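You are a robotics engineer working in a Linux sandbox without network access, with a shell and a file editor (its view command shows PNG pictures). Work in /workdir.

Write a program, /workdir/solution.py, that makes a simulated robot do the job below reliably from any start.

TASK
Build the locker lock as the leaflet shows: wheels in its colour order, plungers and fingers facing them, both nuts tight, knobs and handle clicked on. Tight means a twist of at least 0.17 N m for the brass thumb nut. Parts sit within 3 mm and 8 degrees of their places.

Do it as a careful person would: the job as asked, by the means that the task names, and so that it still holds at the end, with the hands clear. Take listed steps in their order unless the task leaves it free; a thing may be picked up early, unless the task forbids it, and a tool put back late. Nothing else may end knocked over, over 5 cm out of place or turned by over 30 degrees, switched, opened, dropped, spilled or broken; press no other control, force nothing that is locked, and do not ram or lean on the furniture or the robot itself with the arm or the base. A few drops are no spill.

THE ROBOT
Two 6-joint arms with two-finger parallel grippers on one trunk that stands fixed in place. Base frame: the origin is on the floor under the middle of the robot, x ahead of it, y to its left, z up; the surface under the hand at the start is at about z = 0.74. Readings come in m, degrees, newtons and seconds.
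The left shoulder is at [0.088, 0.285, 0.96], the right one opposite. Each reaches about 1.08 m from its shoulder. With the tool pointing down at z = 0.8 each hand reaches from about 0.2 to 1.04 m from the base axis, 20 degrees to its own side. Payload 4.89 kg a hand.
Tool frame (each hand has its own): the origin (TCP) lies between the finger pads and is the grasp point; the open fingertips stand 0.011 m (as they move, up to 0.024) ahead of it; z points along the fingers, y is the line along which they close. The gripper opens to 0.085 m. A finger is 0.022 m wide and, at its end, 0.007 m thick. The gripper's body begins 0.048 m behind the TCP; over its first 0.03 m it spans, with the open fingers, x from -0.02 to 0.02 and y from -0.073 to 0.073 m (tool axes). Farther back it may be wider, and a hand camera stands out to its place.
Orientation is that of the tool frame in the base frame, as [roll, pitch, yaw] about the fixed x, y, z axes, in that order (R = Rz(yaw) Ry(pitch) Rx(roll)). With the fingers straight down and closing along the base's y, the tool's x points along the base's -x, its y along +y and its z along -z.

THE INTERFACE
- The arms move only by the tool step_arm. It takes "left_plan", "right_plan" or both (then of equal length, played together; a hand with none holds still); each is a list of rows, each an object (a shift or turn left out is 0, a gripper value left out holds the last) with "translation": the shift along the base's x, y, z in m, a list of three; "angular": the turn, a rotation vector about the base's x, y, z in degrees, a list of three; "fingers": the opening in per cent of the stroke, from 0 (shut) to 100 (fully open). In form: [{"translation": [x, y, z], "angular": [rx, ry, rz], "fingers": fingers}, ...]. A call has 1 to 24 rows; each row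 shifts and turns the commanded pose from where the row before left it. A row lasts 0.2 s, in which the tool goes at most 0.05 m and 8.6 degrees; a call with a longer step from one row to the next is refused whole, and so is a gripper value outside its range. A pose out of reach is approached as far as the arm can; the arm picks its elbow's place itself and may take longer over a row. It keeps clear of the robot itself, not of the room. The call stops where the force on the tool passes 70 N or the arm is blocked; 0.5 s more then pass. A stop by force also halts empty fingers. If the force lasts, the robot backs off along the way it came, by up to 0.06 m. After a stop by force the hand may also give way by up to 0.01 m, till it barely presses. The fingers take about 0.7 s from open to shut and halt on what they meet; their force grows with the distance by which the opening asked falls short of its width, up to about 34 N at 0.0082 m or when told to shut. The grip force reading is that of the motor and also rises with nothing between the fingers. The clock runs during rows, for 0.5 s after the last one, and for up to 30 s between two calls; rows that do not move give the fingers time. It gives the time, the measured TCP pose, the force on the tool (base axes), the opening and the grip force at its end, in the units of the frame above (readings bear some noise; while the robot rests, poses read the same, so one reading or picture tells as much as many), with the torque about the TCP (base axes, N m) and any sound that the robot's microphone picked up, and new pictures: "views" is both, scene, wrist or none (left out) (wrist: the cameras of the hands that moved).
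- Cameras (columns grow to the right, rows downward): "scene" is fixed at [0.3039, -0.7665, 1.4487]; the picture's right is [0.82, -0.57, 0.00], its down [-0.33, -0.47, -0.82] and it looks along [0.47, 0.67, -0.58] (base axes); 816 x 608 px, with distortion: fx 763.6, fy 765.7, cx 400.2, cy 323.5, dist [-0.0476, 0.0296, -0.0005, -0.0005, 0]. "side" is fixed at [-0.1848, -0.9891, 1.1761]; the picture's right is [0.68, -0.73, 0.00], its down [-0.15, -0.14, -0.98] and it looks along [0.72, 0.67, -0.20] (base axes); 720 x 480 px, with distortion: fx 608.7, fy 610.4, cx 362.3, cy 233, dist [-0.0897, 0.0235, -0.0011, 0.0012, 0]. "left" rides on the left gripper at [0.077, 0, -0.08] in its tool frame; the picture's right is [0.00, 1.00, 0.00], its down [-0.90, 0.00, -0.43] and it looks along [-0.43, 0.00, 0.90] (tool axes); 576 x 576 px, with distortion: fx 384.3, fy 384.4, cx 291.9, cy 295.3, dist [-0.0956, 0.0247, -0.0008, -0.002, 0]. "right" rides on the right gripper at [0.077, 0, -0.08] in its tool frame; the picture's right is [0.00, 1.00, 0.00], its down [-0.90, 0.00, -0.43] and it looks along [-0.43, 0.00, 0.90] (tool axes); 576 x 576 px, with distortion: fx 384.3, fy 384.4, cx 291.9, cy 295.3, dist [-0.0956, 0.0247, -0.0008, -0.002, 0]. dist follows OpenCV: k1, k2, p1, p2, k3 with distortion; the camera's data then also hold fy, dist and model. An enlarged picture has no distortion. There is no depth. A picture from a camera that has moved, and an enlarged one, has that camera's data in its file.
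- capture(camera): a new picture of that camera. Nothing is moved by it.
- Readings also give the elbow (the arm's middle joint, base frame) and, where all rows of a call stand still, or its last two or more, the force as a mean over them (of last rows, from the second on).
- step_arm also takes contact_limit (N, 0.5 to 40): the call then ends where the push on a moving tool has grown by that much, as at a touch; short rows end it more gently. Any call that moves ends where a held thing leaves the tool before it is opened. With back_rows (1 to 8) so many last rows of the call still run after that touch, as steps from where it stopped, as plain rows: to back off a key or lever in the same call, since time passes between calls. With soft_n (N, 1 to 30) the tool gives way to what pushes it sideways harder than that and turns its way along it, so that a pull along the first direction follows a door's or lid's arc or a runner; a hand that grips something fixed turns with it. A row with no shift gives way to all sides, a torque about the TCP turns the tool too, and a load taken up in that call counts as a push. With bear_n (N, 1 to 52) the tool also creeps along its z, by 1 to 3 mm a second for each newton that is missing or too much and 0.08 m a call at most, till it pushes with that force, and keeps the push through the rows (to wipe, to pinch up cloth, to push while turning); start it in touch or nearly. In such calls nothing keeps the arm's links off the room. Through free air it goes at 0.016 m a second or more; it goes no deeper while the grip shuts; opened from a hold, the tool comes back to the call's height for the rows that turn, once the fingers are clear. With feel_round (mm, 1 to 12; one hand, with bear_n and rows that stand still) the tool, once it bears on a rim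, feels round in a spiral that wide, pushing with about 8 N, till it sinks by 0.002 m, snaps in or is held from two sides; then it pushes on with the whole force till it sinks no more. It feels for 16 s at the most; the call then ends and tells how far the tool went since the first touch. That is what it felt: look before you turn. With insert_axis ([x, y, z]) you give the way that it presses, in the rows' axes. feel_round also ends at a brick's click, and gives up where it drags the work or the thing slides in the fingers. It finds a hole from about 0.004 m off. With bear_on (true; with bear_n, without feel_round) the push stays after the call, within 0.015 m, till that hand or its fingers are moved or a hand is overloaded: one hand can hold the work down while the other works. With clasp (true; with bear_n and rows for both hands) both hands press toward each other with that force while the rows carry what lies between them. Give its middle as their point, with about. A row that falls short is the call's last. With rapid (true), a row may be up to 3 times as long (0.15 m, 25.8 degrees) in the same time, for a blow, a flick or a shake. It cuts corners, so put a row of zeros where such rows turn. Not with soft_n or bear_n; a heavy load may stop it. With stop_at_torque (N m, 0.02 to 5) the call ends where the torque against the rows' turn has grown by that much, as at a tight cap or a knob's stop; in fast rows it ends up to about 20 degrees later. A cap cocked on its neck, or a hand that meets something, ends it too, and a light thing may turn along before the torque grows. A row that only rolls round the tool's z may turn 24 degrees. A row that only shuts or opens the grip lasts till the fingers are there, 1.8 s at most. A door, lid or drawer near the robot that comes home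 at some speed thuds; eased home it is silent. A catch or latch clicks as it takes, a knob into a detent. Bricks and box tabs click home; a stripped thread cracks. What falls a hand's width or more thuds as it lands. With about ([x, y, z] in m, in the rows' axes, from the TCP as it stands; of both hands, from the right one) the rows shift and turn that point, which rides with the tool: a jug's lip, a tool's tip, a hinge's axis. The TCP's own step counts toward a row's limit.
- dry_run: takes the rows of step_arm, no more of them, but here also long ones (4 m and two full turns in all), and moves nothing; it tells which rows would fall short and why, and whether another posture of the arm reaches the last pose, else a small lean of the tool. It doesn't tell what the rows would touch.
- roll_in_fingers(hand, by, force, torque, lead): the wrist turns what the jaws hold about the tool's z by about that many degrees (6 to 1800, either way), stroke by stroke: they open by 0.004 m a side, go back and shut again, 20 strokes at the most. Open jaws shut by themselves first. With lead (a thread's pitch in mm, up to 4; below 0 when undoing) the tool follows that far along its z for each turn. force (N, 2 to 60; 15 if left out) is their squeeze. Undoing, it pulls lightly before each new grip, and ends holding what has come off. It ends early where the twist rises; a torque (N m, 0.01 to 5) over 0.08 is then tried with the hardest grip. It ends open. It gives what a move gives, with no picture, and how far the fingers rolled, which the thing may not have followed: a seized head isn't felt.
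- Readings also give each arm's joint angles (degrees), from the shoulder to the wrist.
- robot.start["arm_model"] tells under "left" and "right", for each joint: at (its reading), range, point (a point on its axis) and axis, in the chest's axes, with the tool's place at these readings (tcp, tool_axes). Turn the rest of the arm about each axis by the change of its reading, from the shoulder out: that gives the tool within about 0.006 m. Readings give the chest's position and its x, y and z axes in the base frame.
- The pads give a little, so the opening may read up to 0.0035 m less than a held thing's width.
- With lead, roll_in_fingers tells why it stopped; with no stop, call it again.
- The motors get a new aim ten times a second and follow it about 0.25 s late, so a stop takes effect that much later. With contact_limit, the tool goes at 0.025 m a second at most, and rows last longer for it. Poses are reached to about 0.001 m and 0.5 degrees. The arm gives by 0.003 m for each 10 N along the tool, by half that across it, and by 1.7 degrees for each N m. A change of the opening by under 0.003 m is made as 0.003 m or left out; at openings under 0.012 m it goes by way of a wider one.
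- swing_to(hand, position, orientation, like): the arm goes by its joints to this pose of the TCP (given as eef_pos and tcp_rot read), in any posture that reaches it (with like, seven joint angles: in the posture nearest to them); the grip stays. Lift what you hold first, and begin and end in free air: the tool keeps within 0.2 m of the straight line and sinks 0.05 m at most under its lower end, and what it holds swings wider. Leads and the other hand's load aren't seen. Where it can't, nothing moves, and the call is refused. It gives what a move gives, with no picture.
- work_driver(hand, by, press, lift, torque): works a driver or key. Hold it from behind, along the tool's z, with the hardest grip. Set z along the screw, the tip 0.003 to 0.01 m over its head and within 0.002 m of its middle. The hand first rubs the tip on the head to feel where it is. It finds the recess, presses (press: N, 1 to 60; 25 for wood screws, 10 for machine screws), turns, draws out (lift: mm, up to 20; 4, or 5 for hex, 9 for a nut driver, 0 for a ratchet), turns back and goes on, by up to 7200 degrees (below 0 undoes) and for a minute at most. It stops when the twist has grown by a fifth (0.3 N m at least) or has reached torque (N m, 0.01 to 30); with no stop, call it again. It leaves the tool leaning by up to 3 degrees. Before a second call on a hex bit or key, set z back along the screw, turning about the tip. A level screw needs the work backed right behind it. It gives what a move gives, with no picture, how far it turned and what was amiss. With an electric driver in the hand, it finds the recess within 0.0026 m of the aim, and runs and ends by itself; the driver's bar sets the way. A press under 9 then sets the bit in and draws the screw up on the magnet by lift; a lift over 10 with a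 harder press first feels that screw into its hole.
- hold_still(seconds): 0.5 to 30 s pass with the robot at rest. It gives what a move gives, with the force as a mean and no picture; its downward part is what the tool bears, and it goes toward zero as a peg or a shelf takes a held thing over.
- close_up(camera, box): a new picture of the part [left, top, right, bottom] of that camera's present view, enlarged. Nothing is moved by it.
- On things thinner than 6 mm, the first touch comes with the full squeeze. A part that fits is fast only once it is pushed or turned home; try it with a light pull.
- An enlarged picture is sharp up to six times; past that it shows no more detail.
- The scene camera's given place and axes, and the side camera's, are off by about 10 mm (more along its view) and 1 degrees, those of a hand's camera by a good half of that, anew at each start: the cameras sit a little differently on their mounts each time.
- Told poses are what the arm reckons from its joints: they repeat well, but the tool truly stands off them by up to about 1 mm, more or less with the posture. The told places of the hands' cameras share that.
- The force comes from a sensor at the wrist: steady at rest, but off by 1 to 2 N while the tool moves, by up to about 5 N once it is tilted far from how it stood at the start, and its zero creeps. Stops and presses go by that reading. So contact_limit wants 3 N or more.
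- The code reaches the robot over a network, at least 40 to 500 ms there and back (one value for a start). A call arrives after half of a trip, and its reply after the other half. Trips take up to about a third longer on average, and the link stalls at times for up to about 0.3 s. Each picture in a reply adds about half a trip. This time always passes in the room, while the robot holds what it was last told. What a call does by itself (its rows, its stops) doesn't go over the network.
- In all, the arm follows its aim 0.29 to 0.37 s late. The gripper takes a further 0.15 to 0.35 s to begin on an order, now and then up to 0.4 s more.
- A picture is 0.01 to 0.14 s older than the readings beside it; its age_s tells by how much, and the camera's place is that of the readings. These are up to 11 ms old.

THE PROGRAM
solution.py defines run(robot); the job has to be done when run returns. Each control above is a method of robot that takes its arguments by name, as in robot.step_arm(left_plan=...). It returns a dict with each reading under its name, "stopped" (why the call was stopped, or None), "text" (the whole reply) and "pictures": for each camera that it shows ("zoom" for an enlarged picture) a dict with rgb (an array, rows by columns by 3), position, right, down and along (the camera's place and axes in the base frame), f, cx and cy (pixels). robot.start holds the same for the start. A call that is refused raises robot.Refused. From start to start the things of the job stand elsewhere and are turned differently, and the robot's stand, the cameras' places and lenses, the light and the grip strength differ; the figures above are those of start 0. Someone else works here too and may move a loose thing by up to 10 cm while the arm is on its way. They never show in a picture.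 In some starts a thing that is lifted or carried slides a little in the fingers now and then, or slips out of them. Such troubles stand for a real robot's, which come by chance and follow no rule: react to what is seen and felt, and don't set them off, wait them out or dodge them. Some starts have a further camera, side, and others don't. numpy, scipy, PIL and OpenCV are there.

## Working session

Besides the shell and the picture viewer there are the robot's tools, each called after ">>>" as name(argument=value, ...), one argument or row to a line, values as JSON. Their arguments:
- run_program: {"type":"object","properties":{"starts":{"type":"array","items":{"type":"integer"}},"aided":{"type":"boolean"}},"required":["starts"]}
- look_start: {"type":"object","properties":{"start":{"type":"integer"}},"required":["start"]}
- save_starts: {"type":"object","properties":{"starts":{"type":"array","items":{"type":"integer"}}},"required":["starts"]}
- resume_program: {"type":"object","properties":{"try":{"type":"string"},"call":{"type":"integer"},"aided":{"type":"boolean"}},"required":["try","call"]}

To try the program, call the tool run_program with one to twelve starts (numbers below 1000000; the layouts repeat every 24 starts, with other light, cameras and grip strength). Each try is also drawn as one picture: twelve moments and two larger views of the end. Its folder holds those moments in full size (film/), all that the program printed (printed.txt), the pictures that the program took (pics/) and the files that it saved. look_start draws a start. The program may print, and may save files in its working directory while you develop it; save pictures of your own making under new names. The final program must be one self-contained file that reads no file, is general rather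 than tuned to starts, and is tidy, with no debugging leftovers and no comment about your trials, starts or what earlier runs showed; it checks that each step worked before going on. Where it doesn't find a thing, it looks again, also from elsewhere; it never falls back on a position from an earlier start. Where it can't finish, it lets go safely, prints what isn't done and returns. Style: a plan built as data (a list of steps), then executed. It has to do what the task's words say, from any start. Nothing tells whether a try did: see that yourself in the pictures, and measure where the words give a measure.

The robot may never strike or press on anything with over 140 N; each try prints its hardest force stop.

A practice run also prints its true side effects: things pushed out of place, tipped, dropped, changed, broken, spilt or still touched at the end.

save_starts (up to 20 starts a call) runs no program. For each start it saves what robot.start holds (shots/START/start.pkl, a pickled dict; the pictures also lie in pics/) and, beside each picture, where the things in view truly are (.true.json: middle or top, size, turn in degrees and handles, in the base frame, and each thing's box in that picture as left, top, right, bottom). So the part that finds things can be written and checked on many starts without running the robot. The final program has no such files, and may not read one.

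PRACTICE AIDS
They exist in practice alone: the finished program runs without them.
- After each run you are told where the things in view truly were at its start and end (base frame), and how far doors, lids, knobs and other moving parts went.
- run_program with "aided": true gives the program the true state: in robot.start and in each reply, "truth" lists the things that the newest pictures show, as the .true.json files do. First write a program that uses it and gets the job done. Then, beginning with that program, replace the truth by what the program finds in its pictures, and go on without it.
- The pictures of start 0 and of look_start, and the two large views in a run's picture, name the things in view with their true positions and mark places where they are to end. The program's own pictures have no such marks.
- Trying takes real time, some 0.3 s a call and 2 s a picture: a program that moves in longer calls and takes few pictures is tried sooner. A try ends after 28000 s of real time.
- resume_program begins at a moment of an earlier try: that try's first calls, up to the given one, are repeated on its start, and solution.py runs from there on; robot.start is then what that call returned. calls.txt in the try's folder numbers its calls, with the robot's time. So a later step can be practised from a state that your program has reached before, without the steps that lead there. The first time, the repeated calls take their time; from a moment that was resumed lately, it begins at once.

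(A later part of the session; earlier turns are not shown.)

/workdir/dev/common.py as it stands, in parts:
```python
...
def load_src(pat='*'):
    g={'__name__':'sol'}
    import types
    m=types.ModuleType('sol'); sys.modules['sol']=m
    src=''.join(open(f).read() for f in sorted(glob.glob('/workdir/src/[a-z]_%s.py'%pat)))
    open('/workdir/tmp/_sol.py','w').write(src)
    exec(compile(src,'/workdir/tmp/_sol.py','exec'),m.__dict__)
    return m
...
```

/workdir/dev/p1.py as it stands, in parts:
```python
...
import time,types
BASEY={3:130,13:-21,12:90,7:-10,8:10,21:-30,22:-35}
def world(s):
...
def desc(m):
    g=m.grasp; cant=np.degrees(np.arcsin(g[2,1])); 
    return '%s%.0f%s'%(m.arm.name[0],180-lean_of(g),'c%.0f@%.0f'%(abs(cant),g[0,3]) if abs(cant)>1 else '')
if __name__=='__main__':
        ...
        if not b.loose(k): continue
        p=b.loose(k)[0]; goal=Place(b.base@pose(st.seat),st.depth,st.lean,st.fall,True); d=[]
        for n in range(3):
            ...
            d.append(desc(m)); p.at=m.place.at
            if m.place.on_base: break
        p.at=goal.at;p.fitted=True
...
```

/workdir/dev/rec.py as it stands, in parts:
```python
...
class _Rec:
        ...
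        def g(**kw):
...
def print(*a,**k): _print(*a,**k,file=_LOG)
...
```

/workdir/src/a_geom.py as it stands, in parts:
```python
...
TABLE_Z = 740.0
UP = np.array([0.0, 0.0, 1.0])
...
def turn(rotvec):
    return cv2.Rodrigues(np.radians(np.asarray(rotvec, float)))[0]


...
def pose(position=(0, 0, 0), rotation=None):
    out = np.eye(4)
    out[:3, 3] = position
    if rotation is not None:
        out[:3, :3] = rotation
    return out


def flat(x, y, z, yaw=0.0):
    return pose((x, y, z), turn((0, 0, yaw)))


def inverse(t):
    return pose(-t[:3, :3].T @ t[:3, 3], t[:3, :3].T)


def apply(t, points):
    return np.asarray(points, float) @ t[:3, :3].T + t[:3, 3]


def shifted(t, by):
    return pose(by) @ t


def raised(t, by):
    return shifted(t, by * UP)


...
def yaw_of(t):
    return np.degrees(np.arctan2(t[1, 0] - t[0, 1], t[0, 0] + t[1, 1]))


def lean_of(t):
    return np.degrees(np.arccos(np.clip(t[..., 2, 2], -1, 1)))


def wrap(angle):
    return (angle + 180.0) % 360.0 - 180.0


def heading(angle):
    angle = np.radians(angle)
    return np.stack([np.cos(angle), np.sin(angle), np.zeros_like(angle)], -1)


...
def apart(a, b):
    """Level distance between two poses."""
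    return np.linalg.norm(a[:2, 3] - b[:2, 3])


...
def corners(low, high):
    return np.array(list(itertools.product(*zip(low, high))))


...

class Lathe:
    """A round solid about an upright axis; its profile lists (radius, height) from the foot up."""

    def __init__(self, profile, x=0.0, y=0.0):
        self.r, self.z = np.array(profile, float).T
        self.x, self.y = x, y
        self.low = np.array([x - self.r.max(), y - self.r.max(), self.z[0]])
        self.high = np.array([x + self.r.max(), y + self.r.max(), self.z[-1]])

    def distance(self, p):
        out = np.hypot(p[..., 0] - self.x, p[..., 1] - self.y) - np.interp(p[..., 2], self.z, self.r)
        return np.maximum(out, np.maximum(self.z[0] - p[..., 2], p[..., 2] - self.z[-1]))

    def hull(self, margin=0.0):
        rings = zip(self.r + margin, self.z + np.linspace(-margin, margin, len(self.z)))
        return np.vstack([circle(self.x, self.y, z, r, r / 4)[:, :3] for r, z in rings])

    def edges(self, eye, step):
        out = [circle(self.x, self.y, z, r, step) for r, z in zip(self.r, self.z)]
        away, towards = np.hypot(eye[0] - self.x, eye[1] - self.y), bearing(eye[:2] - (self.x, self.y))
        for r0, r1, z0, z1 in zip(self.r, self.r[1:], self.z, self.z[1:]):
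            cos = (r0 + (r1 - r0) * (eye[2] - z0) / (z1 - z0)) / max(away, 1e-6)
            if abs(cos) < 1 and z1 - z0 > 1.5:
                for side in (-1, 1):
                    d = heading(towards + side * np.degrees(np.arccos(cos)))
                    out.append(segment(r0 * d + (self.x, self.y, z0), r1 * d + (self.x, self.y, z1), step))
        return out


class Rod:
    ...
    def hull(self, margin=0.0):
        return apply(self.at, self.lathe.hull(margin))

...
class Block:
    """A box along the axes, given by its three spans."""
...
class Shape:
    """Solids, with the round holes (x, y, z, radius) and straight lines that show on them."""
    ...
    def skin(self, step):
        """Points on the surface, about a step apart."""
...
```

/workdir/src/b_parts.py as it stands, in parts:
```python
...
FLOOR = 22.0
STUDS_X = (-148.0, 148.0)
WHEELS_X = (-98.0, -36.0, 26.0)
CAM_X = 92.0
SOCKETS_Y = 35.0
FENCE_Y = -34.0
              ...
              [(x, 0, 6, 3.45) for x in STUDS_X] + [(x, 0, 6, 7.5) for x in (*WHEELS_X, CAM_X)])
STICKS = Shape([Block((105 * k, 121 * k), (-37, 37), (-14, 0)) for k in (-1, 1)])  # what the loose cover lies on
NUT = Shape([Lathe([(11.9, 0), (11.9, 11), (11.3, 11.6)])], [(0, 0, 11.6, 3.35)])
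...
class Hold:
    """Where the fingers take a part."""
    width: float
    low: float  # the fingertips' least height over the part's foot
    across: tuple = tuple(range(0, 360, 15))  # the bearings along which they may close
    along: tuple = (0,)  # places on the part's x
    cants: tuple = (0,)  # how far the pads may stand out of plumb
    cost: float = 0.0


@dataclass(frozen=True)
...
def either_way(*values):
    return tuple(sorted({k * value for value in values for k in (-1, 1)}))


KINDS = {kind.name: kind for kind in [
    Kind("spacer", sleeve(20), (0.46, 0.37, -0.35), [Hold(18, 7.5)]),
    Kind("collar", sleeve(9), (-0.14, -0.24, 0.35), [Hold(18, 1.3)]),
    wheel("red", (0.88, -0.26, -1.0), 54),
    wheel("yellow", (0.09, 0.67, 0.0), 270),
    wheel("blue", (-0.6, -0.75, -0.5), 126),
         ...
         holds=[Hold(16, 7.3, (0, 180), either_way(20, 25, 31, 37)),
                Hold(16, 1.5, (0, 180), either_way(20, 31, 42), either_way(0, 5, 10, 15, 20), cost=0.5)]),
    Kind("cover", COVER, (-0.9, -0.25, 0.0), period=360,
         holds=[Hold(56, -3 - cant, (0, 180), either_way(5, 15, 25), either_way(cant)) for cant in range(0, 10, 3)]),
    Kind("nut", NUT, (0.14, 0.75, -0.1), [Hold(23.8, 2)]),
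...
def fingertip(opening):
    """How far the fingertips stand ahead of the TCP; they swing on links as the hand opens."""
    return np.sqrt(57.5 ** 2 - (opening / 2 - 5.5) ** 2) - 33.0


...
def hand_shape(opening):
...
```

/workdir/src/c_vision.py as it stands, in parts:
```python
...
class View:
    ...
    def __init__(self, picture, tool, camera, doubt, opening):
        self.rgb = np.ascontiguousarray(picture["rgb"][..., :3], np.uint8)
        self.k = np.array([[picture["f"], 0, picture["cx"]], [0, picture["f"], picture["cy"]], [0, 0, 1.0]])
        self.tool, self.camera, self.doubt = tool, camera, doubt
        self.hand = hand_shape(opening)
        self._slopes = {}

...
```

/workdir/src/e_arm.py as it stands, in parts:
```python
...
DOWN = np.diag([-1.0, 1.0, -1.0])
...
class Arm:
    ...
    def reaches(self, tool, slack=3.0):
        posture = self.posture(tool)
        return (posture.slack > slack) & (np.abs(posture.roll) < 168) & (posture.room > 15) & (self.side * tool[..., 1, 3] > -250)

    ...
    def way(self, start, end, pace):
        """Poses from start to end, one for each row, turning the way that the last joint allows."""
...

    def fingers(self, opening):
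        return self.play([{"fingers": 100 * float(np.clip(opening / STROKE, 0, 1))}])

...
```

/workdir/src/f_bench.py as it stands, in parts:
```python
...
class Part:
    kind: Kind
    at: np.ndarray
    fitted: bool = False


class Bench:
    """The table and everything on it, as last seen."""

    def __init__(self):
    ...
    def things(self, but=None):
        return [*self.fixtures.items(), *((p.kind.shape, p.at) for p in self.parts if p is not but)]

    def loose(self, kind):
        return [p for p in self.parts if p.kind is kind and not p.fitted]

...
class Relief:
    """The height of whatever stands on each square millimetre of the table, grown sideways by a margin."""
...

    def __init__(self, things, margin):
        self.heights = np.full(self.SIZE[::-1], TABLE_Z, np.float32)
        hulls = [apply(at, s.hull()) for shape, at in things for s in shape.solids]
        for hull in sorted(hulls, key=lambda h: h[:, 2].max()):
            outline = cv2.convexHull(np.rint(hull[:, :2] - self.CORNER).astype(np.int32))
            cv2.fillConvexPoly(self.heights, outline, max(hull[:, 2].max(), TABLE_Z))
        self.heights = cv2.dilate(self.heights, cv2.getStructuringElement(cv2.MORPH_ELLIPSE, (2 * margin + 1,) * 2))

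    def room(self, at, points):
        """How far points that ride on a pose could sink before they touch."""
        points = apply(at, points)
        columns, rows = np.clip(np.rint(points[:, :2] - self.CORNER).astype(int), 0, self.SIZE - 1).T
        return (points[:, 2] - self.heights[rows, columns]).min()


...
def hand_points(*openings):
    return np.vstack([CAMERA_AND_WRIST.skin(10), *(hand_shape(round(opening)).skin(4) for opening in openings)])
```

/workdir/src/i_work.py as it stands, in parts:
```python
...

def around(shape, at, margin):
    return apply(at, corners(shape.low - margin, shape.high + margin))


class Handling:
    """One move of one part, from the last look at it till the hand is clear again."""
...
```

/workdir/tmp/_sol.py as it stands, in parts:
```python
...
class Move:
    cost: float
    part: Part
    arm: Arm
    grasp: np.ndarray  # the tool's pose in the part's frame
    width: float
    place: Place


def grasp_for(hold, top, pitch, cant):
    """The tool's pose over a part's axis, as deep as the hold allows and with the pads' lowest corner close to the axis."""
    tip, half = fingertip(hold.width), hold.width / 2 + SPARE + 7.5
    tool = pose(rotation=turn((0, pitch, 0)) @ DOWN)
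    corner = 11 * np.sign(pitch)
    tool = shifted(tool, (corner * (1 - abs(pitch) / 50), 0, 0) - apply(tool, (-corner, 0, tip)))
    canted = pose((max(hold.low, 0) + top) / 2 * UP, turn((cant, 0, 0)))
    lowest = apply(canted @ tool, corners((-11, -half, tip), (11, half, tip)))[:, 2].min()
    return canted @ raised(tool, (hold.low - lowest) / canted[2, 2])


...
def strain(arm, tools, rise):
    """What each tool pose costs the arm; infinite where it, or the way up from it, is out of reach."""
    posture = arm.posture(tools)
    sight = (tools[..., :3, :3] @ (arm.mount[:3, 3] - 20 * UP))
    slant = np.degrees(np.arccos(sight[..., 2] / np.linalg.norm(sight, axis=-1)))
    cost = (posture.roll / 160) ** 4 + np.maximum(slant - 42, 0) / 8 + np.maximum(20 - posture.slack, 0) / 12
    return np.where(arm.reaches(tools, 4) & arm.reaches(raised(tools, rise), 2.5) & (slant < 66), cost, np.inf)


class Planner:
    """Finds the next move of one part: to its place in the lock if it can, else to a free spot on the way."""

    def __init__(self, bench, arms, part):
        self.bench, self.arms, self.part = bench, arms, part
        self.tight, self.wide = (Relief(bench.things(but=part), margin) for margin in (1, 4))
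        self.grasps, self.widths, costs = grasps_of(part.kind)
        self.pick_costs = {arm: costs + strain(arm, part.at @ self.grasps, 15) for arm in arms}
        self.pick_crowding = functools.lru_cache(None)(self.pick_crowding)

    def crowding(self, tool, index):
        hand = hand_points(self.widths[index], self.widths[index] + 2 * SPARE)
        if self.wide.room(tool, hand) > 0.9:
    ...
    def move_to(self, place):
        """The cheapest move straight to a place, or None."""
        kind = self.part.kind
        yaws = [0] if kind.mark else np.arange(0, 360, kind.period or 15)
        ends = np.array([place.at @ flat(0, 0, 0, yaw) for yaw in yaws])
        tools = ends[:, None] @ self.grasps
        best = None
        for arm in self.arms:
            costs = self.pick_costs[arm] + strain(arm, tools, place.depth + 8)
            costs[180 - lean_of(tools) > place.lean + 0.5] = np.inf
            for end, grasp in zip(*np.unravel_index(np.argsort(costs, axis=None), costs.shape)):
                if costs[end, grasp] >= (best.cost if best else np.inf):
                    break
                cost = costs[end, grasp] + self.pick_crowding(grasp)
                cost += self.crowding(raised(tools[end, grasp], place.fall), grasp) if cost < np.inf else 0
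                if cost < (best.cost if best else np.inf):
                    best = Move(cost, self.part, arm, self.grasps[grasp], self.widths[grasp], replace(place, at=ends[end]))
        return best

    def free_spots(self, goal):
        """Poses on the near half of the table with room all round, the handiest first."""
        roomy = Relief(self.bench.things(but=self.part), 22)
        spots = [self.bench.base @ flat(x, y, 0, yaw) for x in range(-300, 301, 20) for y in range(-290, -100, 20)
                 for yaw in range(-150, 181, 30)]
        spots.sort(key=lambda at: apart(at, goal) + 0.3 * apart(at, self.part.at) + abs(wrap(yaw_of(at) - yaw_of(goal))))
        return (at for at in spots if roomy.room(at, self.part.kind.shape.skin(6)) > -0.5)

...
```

View /workdir/tmp/m1.png

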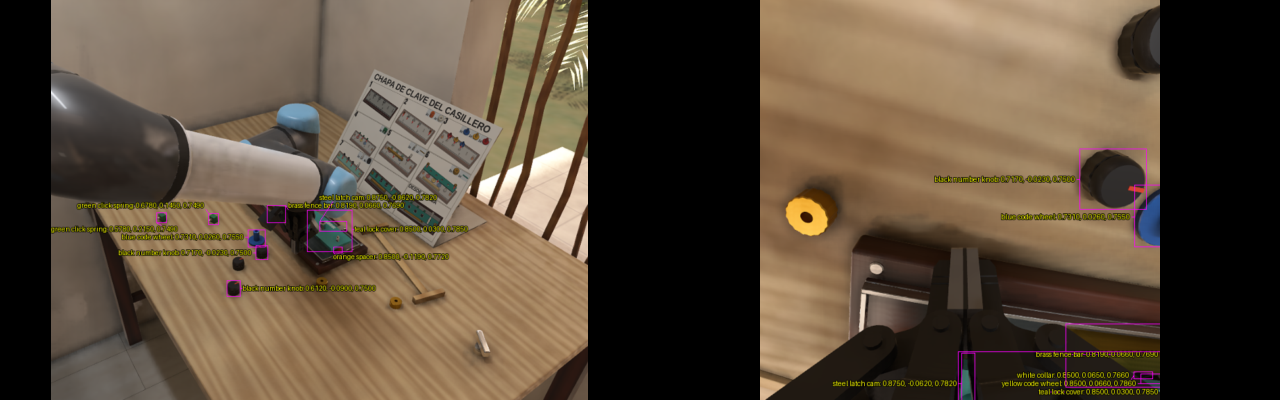

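```bash
cd /workdir && python3 - <<'EOF'
import re
def sub(p,a,b):
    p='/workdir/src/'+p; s=open(p).read(); assert a in s,(p,a); open(p,'w').write(s.replace(a,b))
sub('b_parts.py','''    cants: tuple = (0,)  # how far the pads may stand out of plumb
''','''    cants: tuple = (0,)  # how far the pads may stand out of plumb
    skews: tuple = (0,)  # how far they may stand askew
    squares_up: bool = True  # whether the squeeze turns the part true to the pads
''')
sub('b_parts.py','''either_way(0, 5, 10, 15, 20), cost=0.5)]),''','''either_way(0, 10, 15), cost=0.5),
                Hold(16, 1.5, (0, 180), either_way(31), skews=either_way(15, 25, 35), cost=1)]),''')
sub('b_parts.py','''either_way(5, 15, 25), either_way(cant)) for cant in range(0, 10, 3)]),''','''either_way(5, 15, 25), either_way(cant), squares_up=False)
                for cant in range(0, 10, 3)]),''')
sub('b_parts.py','''STICKS = Shape([Block((105 * k, 121 * k), (-37, 37), (-14, 0)) for k in (-1, 1)])  # what the loose cover lies on''',
'''STICKS = Shape([Block((-105, 105), (-3, 3), (-14, -11)),  # what the loose cover lies on
                *[Block((105 * k, 121 * k), (-37, 37), (-14, 0)) for k in (-1, 1)]])''')
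sub('c_vision.py','self.hand = hand_shape(opening)','self.hand = hand_shape(opening + 2.5)')
sub('f_bench.py','''    def __init__(self, things, margin):
        self.heights = np.full(self.SIZE[::-1], TABLE_Z, np.float32)''','''    def __init__(self, things, margin, ground=TABLE_Z):
        self.heights = np.full(self.SIZE[::-1], ground, np.float32)''')
sub('f_bench.py','max(hull[:, 2].max(), TABLE_Z))','max(hull[:, 2].max(), ground))')
sub('f_bench.py','''    def room(self, at, points):
        """How far points that ride on a pose could sink before they touch."""
        points = apply(at, points)
        columns, rows = np.clip(np.rint(points[:, :2] - self.CORNER).astype(int), 0, self.SIZE - 1).T
        return (points[:, 2] - self.heights[rows, columns]).min()
''','''    def under(self, points):
        cells = np.clip(np.rint(points[..., :2] - self.CORNER).astype(int), 0, self.SIZE - 1)
        return self.heights[cells[..., 1], cells[..., 0]]

    def room(self, at, points):
        """How far points that ride on a pose could sink before they touch."""
        points = apply(at, points)
        return (points[:, 2] - self.under(points)).min()
''')
sub('f_bench.py','''    fitted: bool = False
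''','''    fitted: bool = False

    @property
    def middle(self):
        return apply(self.at, self.kind.shape.middle)
''')
sub('e_arm.py','''    def fingers(self, opening):''','''    def screw(self, by, torque, lead):
        """Turns what is between the fingers, stroke by stroke; tells whether the twist rose to the torque."""
        self.reply = self.robot.roll_in_fingers(hand=self.name, by=by, torque=torque, lead=lead)
        self.lag = np.zeros(6)
        return "rose to the torque" in (self.reply["stopped"] or "")

    def fingers(self, opening):''')
sub('a_geom.py','''class Lathe:''','''def around(shape, at, margin):
    return apply(at, corners(shape.low - margin, shape.high + margin))


class Lathe:''')
EOF
cat > src/g_plan.py <<'EOF'


# ---------------------------------------------------------------- choosing grasps

SPARE = 5.0  # between each open pad and the part
STAND_OFF = 65.0  # how far back the hand waits while it looks at a part
MOST_PITCH = 48
REGRASP_COST = 4.0


@dataclass
class Place:
    """Where a part is to end."""
    at: np.ndarray
    depth: float = 20.0  # how far it comes straight down to get there
    lean: float = 90.0  # the most that the tool may lean
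    fall: float = 0.0  # how far it may be left to slide down by itself, where the fingers cannot follow
    proud: float = 0.0  # how far short it comes to rest until it is made fast
    finish: str = None  # how it is fitted; None for a spot on the table


@dataclass
class Grasp:
    come: np.ndarray  # the tool's pose in the part's frame as the fingers shut
    held: np.ndarray  # the same while the part is carried
    leave: np.ndarray  # the tool's pose in the place's frame as the fingers open
    width: float
    opening: float
    cost: float


@dataclass
class Move:
    cost: float
    part: Part
    arm: Arm
    grasp: Grasp
    place: Place


def tool_over(hold, top, pitch, cant):
    """The tool's pose over a part's axis, as deep as the hold allows and with the pads' lowest corner close to the axis."""
    tip, half = fingertip(hold.width), hold.width / 2 + SPARE + 7.5
    tool = pose(rotation=turn((0, pitch, 0)) @ DOWN)
    corner = 11 * np.sign(pitch)
    tool = shifted(tool, (corner * (1 - abs(pitch) / 50), 0, 0) - apply(tool, (-corner, 0, tip)))
    canted = pose((max(hold.low, 0) + top) / 2 * UP, turn((cant, 0, 0)))
    lowest = apply(canted @ tool, corners((-11, -half, tip), (11, half, tip)))[:, 2].min()
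    return canted @ raised(tool, (hold.low - lowest) / canted[2, 2])


@functools.lru_cache
def upright_grasps(kind):
    """Grasps with which a part can be fitted or set down."""
    grasps, top = [], kind.shape.high[2]
    for hold in kind.holds:
        for pitch, cant, skew in itertools.product(either_way(*range(0, MOST_PITCH + 1, 6)), hold.cants, hold.skews):
            come = flat(0, 0, 0, skew) @ tool_over(hold, top, pitch, cant)
            held = tool_over(hold, top, pitch, 0) if hold.squares_up else come
            opening = (hold.width + 30 * abs(heading(skew)[1])) / heading(skew)[0] + 2 * SPARE
            cost = hold.cost + abs(pitch) / 12 + abs(cant) / 2.5 + abs(skew) / 6
            for across, along in itertools.product(hold.across, hold.along):
                spot = flat(along, 0, 0, across)
                grasps.append(Grasp(spot @ come, spot @ held, spot @ held, hold.width, opening, cost + abs(along) / 25))
    return grasps


def strain(arm, tools, rise):
    """What each tool pose costs the arm; infinite where it, or the way up from it, is out of reach."""
    posture = arm.posture(tools)
    sight = (tools[..., :3, :3] @ (arm.mount[:3, 3] - 20 * UP))
    slant = np.degrees(np.arccos(sight[..., 2] / np.linalg.norm(sight, axis=-1)))
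    cost = (posture.roll / 160) ** 4 + np.maximum(slant - 42, 0) / 8 + np.maximum(20 - posture.slack, 0) / 12
    return np.where(arm.reaches(tools, 4) & arm.reaches(raised(tools, rise), 2.5) & (slant < 66), cost, np.inf)


class Planner:
    """Finds the next move of one part: to its place in the lock if it can, else to a free spot on the way.

    After setbacks it varies its choice, so that the same move is not tried over and over.
    """

    def __init__(self, bench, arms, part, setbacks=0):
        self.bench, self.arms, self.part, self.setbacks = bench, arms, part, setbacks
        self.tight, self.wide = (Relief(bench.things(but=part), margin) for margin in (1, 4))
        self.grasps = upright_grasps(part.kind)
        whim = np.random.default_rng(setbacks).random(len(self.grasps)) * max(setbacks - 1, 0)
        tools = part.at @ np.array([g.come for g in self.grasps])
        self.pick_costs = {arm: [g.cost for g in self.grasps] + whim + strain(arm, tools, 15) for arm in arms}
        self.pick_crowding = functools.lru_cache(None)(self.pick_crowding)

    def crowding(self, tool, *openings):
        hand = hand_points(*(round(opening) for opening in openings))
        if self.wide.room(tool, hand) > 0.9:
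            return 0.0
        return 1.5 if self.tight.room(tool, hand) > 0.9 else np.inf

    def pick_crowding(self, index):
        grasp = self.grasps[index]
        tool = self.part.at @ grasp.come
        swing = yaw_of(grasp.come @ inverse(grasp.held))
        swung = [raised(self.part.at @ grasp.come @ inverse(grasp.held), 2) @ flat(0, 0, 0, -swing * t) for t in (0, 0.3, 0.6)]
        if abs(swing) > 5 and min(self.wide.room(at, self.part.kind.shape.skin(6)) for at in swung) < 0:
            return np.inf
        return max(self.crowding(tool @ pose(-back * UP), grasp.width, grasp.opening) for back in (0, 12, 25, 45))

    def move_to(self, place):
        """The cheapest move straight to a place, or None."""
        kind = self.part.kind
        yaws = [0] if kind.mark else np.arange(0, 360, kind.period or 15)
        ends = np.array([place.at @ flat(0, 0, 0, yaw) for yaw in yaws])
        tools = ends[:, None] @ np.array([g.leave for g in self.grasps])
        best = None
        for arm in self.arms:
            costs = self.pick_costs[arm] + strain(arm, tools, place.depth + 8)
            costs[180 - lean_of(tools) > place.lean + 0.5] = np.inf
            for end, index in zip(*np.unravel_index(np.argsort(costs, axis=None), costs.shape)):
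                if costs[end, index] >= (best.cost if best else np.inf):
                    break
                grasp, cost = self.grasps[index], costs[end, index] + self.pick_crowding(index)
                if cost < np.inf:
                    cost += self.crowding(raised(tools[end, index], place.fall), grasp.width, grasp.width + 2 * SPARE)
                if cost < (best.cost if best else np.inf):
                    best = Move(cost, self.part, arm, grasp, replace(place, at=ends[end]))
        return best

    def free_spots(self, near):
        """Poses on the near half of the table with room all round, the handiest first."""
        roomy = Relief(self.bench.things(but=self.part), 22)
        spots = [self.bench.base @ flat(x, y, 0, yaw) for x in range(-300, 301, 20) for y in range(-290, -100, 20)
                 for yaw in range(-150, 181, 30)]
        spots.sort(key=lambda at: apart(at, near) + 0.3 * apart(at, self.part.at) + abs(wrap(yaw_of(at) - yaw_of(near))))
        free = (at for at in spots if roomy.room(at, self.part.kind.shape.skin(6)) > -0.5)
        return itertools.islice(free, 12 * self.setbacks, 12 * self.setbacks + 300, 5)

    def next_move(self, goal):
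        direct = self.move_to(goal)
        if direct and direct.cost < REGRASP_COST:
            return direct
        for spot in self.free_spots(goal.at):
            first = self.move_to(Place(spot))
            second = first and Planner(self.bench, self.arms, Part(self.part.kind, spot)).move_to(goal)
            if second:
                first.cost += second.cost + REGRASP_COST
                return direct if direct and direct.cost < first.cost else first
        return direct
EOF
cat > src/j_steps.py <<'EOF'


# ---------------------------------------------------------------- the plan

@dataclass
class Step:
    """One part to fit: where it belongs on the base, how far it slides on, and how it is made fast. See Place."""
    kind: str
    seat: tuple
    depth: float
    finish: str = "seat"
    lean: float = 30.0
    fall: float = 0.0
    proud: float = 0.0


def build_plan(colours):
    """The leaflet's panels in their order, with the wheels' colours as read from it."""
    return [
        *(Step("spacer", (x, 0, FLOOR), 38) for x in STUDS_X),
        *(Step("collar", (x, 0, FLOOR), 30) for x in WHEELS_X),
        *(Step(f"{colour} wheel", (x, 0, 31), 21) for colour, x in zip(colours, WHEELS_X)),
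        *(Step("click spring", (x, SOCKETS_Y, FLOOR), 6) for x in WHEELS_X),
        Step("cam", (CAM_X, 0, FLOOR), 30),
        Step("fence", (WHEELS_X[1], FENCE_Y, FLOOR), 16),
        Step("cover", (0, 0, 42), 19, lean=50, fall=7),
        *(Step("nut", (x, 0, 48), 12, "screw", lean=0, proud=6.3) for x in STUDS_X),
        Step("handle", (CAM_X, 0, 50.5), 11, "click", lean=12, proud=1.3),
        *(Step("knob", (x, 0, 50), 11, "click", lean=12, proud=1.3) for x in WHEELS_X),
    ]
EOF
python3 - <<'EOF'
p='/workdir/dev/p1.py'
s=open(p).read()
s=s.replace("BASEY={3:130,","BASEY={11:130,3:130,").replace("g=m.grasp;","g=m.grasp.come; sk=yaw_of(g@inverse(m.grasp.held));").replace("if abs(cant)>1 else '')","if abs(cant)>1 else 's%.0f'%sk if abs(sk)>1 else '')")
s=s.replace("st.fall,True)","st.fall,st.proud,st.finish)").replace("m.place.on_base","m.place.finish")
open(p,'w').write(s)
EOF
export OMP_NUM_THREADS=1; cd dev; (timeout 550 python3 p1.py $(seq 0 11) > ../tmp/a.txt 2>&1 &) ; timeout 550 python3 p1.py $(seq 12 23) > ../tmp/b.txt 2>&1; sleep 5; cat ../tmp/a.txt ../tmp/b.txt
```

```text
0 whe:l18>l0 fen:l21c10@24>r0 cov:r6 2s
1 fen:l0 cov:r20c9@8 4s
2 col:l42>l0 whe:l24>l0 fen:l0 cov:r9c9@5 11s
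3 fen:l0 cov:r36 1s
4 fen:l10c10@-20>r0 cov:r12 3s
5 spr:l36>l0 fen:l18 cov:r9c9@5 10s
6 fen:FAIL[1064.9   379.85] cov:r9c9@5 9s
7 whe:l36>r0 spr:l36>l0 spr:l12>r0 fen:l12 cov:r11c9@6 7s
8 fen:l0 cov:r9c9@5 5s
9 spr:l30>l0 fen:l36s-15>r0 cov:r20c9@28 3s
10 fen:FAIL[1095.21  388.2 ] cov:r36c6@11 5s
12 fen:l0 cov:r43c9@32 kno:r0>l0 3s
13 spr:l18>l6 spr:l18>r0 fen:l10c10@20>r0 cov:r6c6@5 kno:r36>l0 3s
14 spr:l42>l6 fen:l0 cov:r9c9@5 8s
15 fen:l10c10@20>r0 cov:r36 2s
16 fen:l18 cov:r15c9@7 6s
17 col:l42>l0 whe:l24>l0 fen:l18 cov:r26c9@9 5s
18 spr:l24>l0 fen:l30s15>r0 cov:r24 kno:r42>l0 3s
19 whe:l36>l0 fen:l0 cov:r26c9@9 4s
20 fen:l42s15>r0 cov:r24 2s
21 spr:l30>l0 fen:l0 cov:r18 2s
22 fen:l10c10@20>r0 cov:r9c9@5 11s
23 spr:l12>l0 fen:l18 cov:r9c9@15 5s
```

```bash
cd /workdir && sed -i 's/either_way(0, 10, 15), cost=0.5/either_way(0, 10, 15, 20), cost=0.5/; s/skews=either_way(15, 25, 35)/skews=either_way(15, 25, 35, 45)/' src/b_parts.py && cat > dev/p2.py <<'EOF'
from p1 import *
for s in (6,10):
    b,arms=world(s)
    b.parts=[p for p in b.parts if p.kind.name in('fence','cover','nut','knob','handle')]
    p=b.loose(KINDS['fence'])[0]
    P=Planner(b,arms,p); c=P.pick_costs[arms[0]]
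    print(s,np.isfinite(c).sum())
    n=0
    for i in np.argsort(c):
        if not np.isfinite(c[i]) or n>12: break
        g=P.grasps[i]; po=arms[0].posture(p.at@g.come); n+=1
        print('  ',round(c[i],1),desc(Move(0,p,arms[0],g,None)),P.pick_crowding(i),round(po.slack),round(po.roll),round(po.room),round(g.opening))
EOF
cd dev; export OMP_NUM_THREADS=1; python3 p2.py; python3 p1.py 6 10 11
```

```text
6 54
   10.5 l20c20@-20 0.0 7 83 104 26
   10.5 l20c20@20 0.0 6 80 69 26
   10.6 l20c20@-20 0.0 7 -97 104 26
   10.6 l20c20@20 0.0 6 -100 69 26
   10.9 l20c20@-31 0.0 6 83 114 26
   11.0 l21c20@-19 0.0 7 81 81 26
   11.0 l20c20@31 0.0 6 80 59 26
   11.0 l20c20@-31 0.0 6 -97 114 26
   11.1 l21c20@21 0.0 5 78 46 26
   11.1 l20c20@31 0.0 6 -100 59 26
   11.1 l21c20@19 0.0 6 -98 92 26
   11.1 l21c20@-21 0.0 5 -96 127 26
   11.4 l21c20@-30 0.0 7 82 90 26
10 2
   14.5 l48s45 0.0 20 151 26 63
   14.6 l42s45 0.0 12 149 35 63
6 fen:l20c20@-20>r0 cov:r9c9@5 8s
10 fen:l42s45>r0 cov:r36c6@11 5s
11 spa:r18>l0 spr:l42>l0 fen:l0 cov:r20c9@8 5s
```

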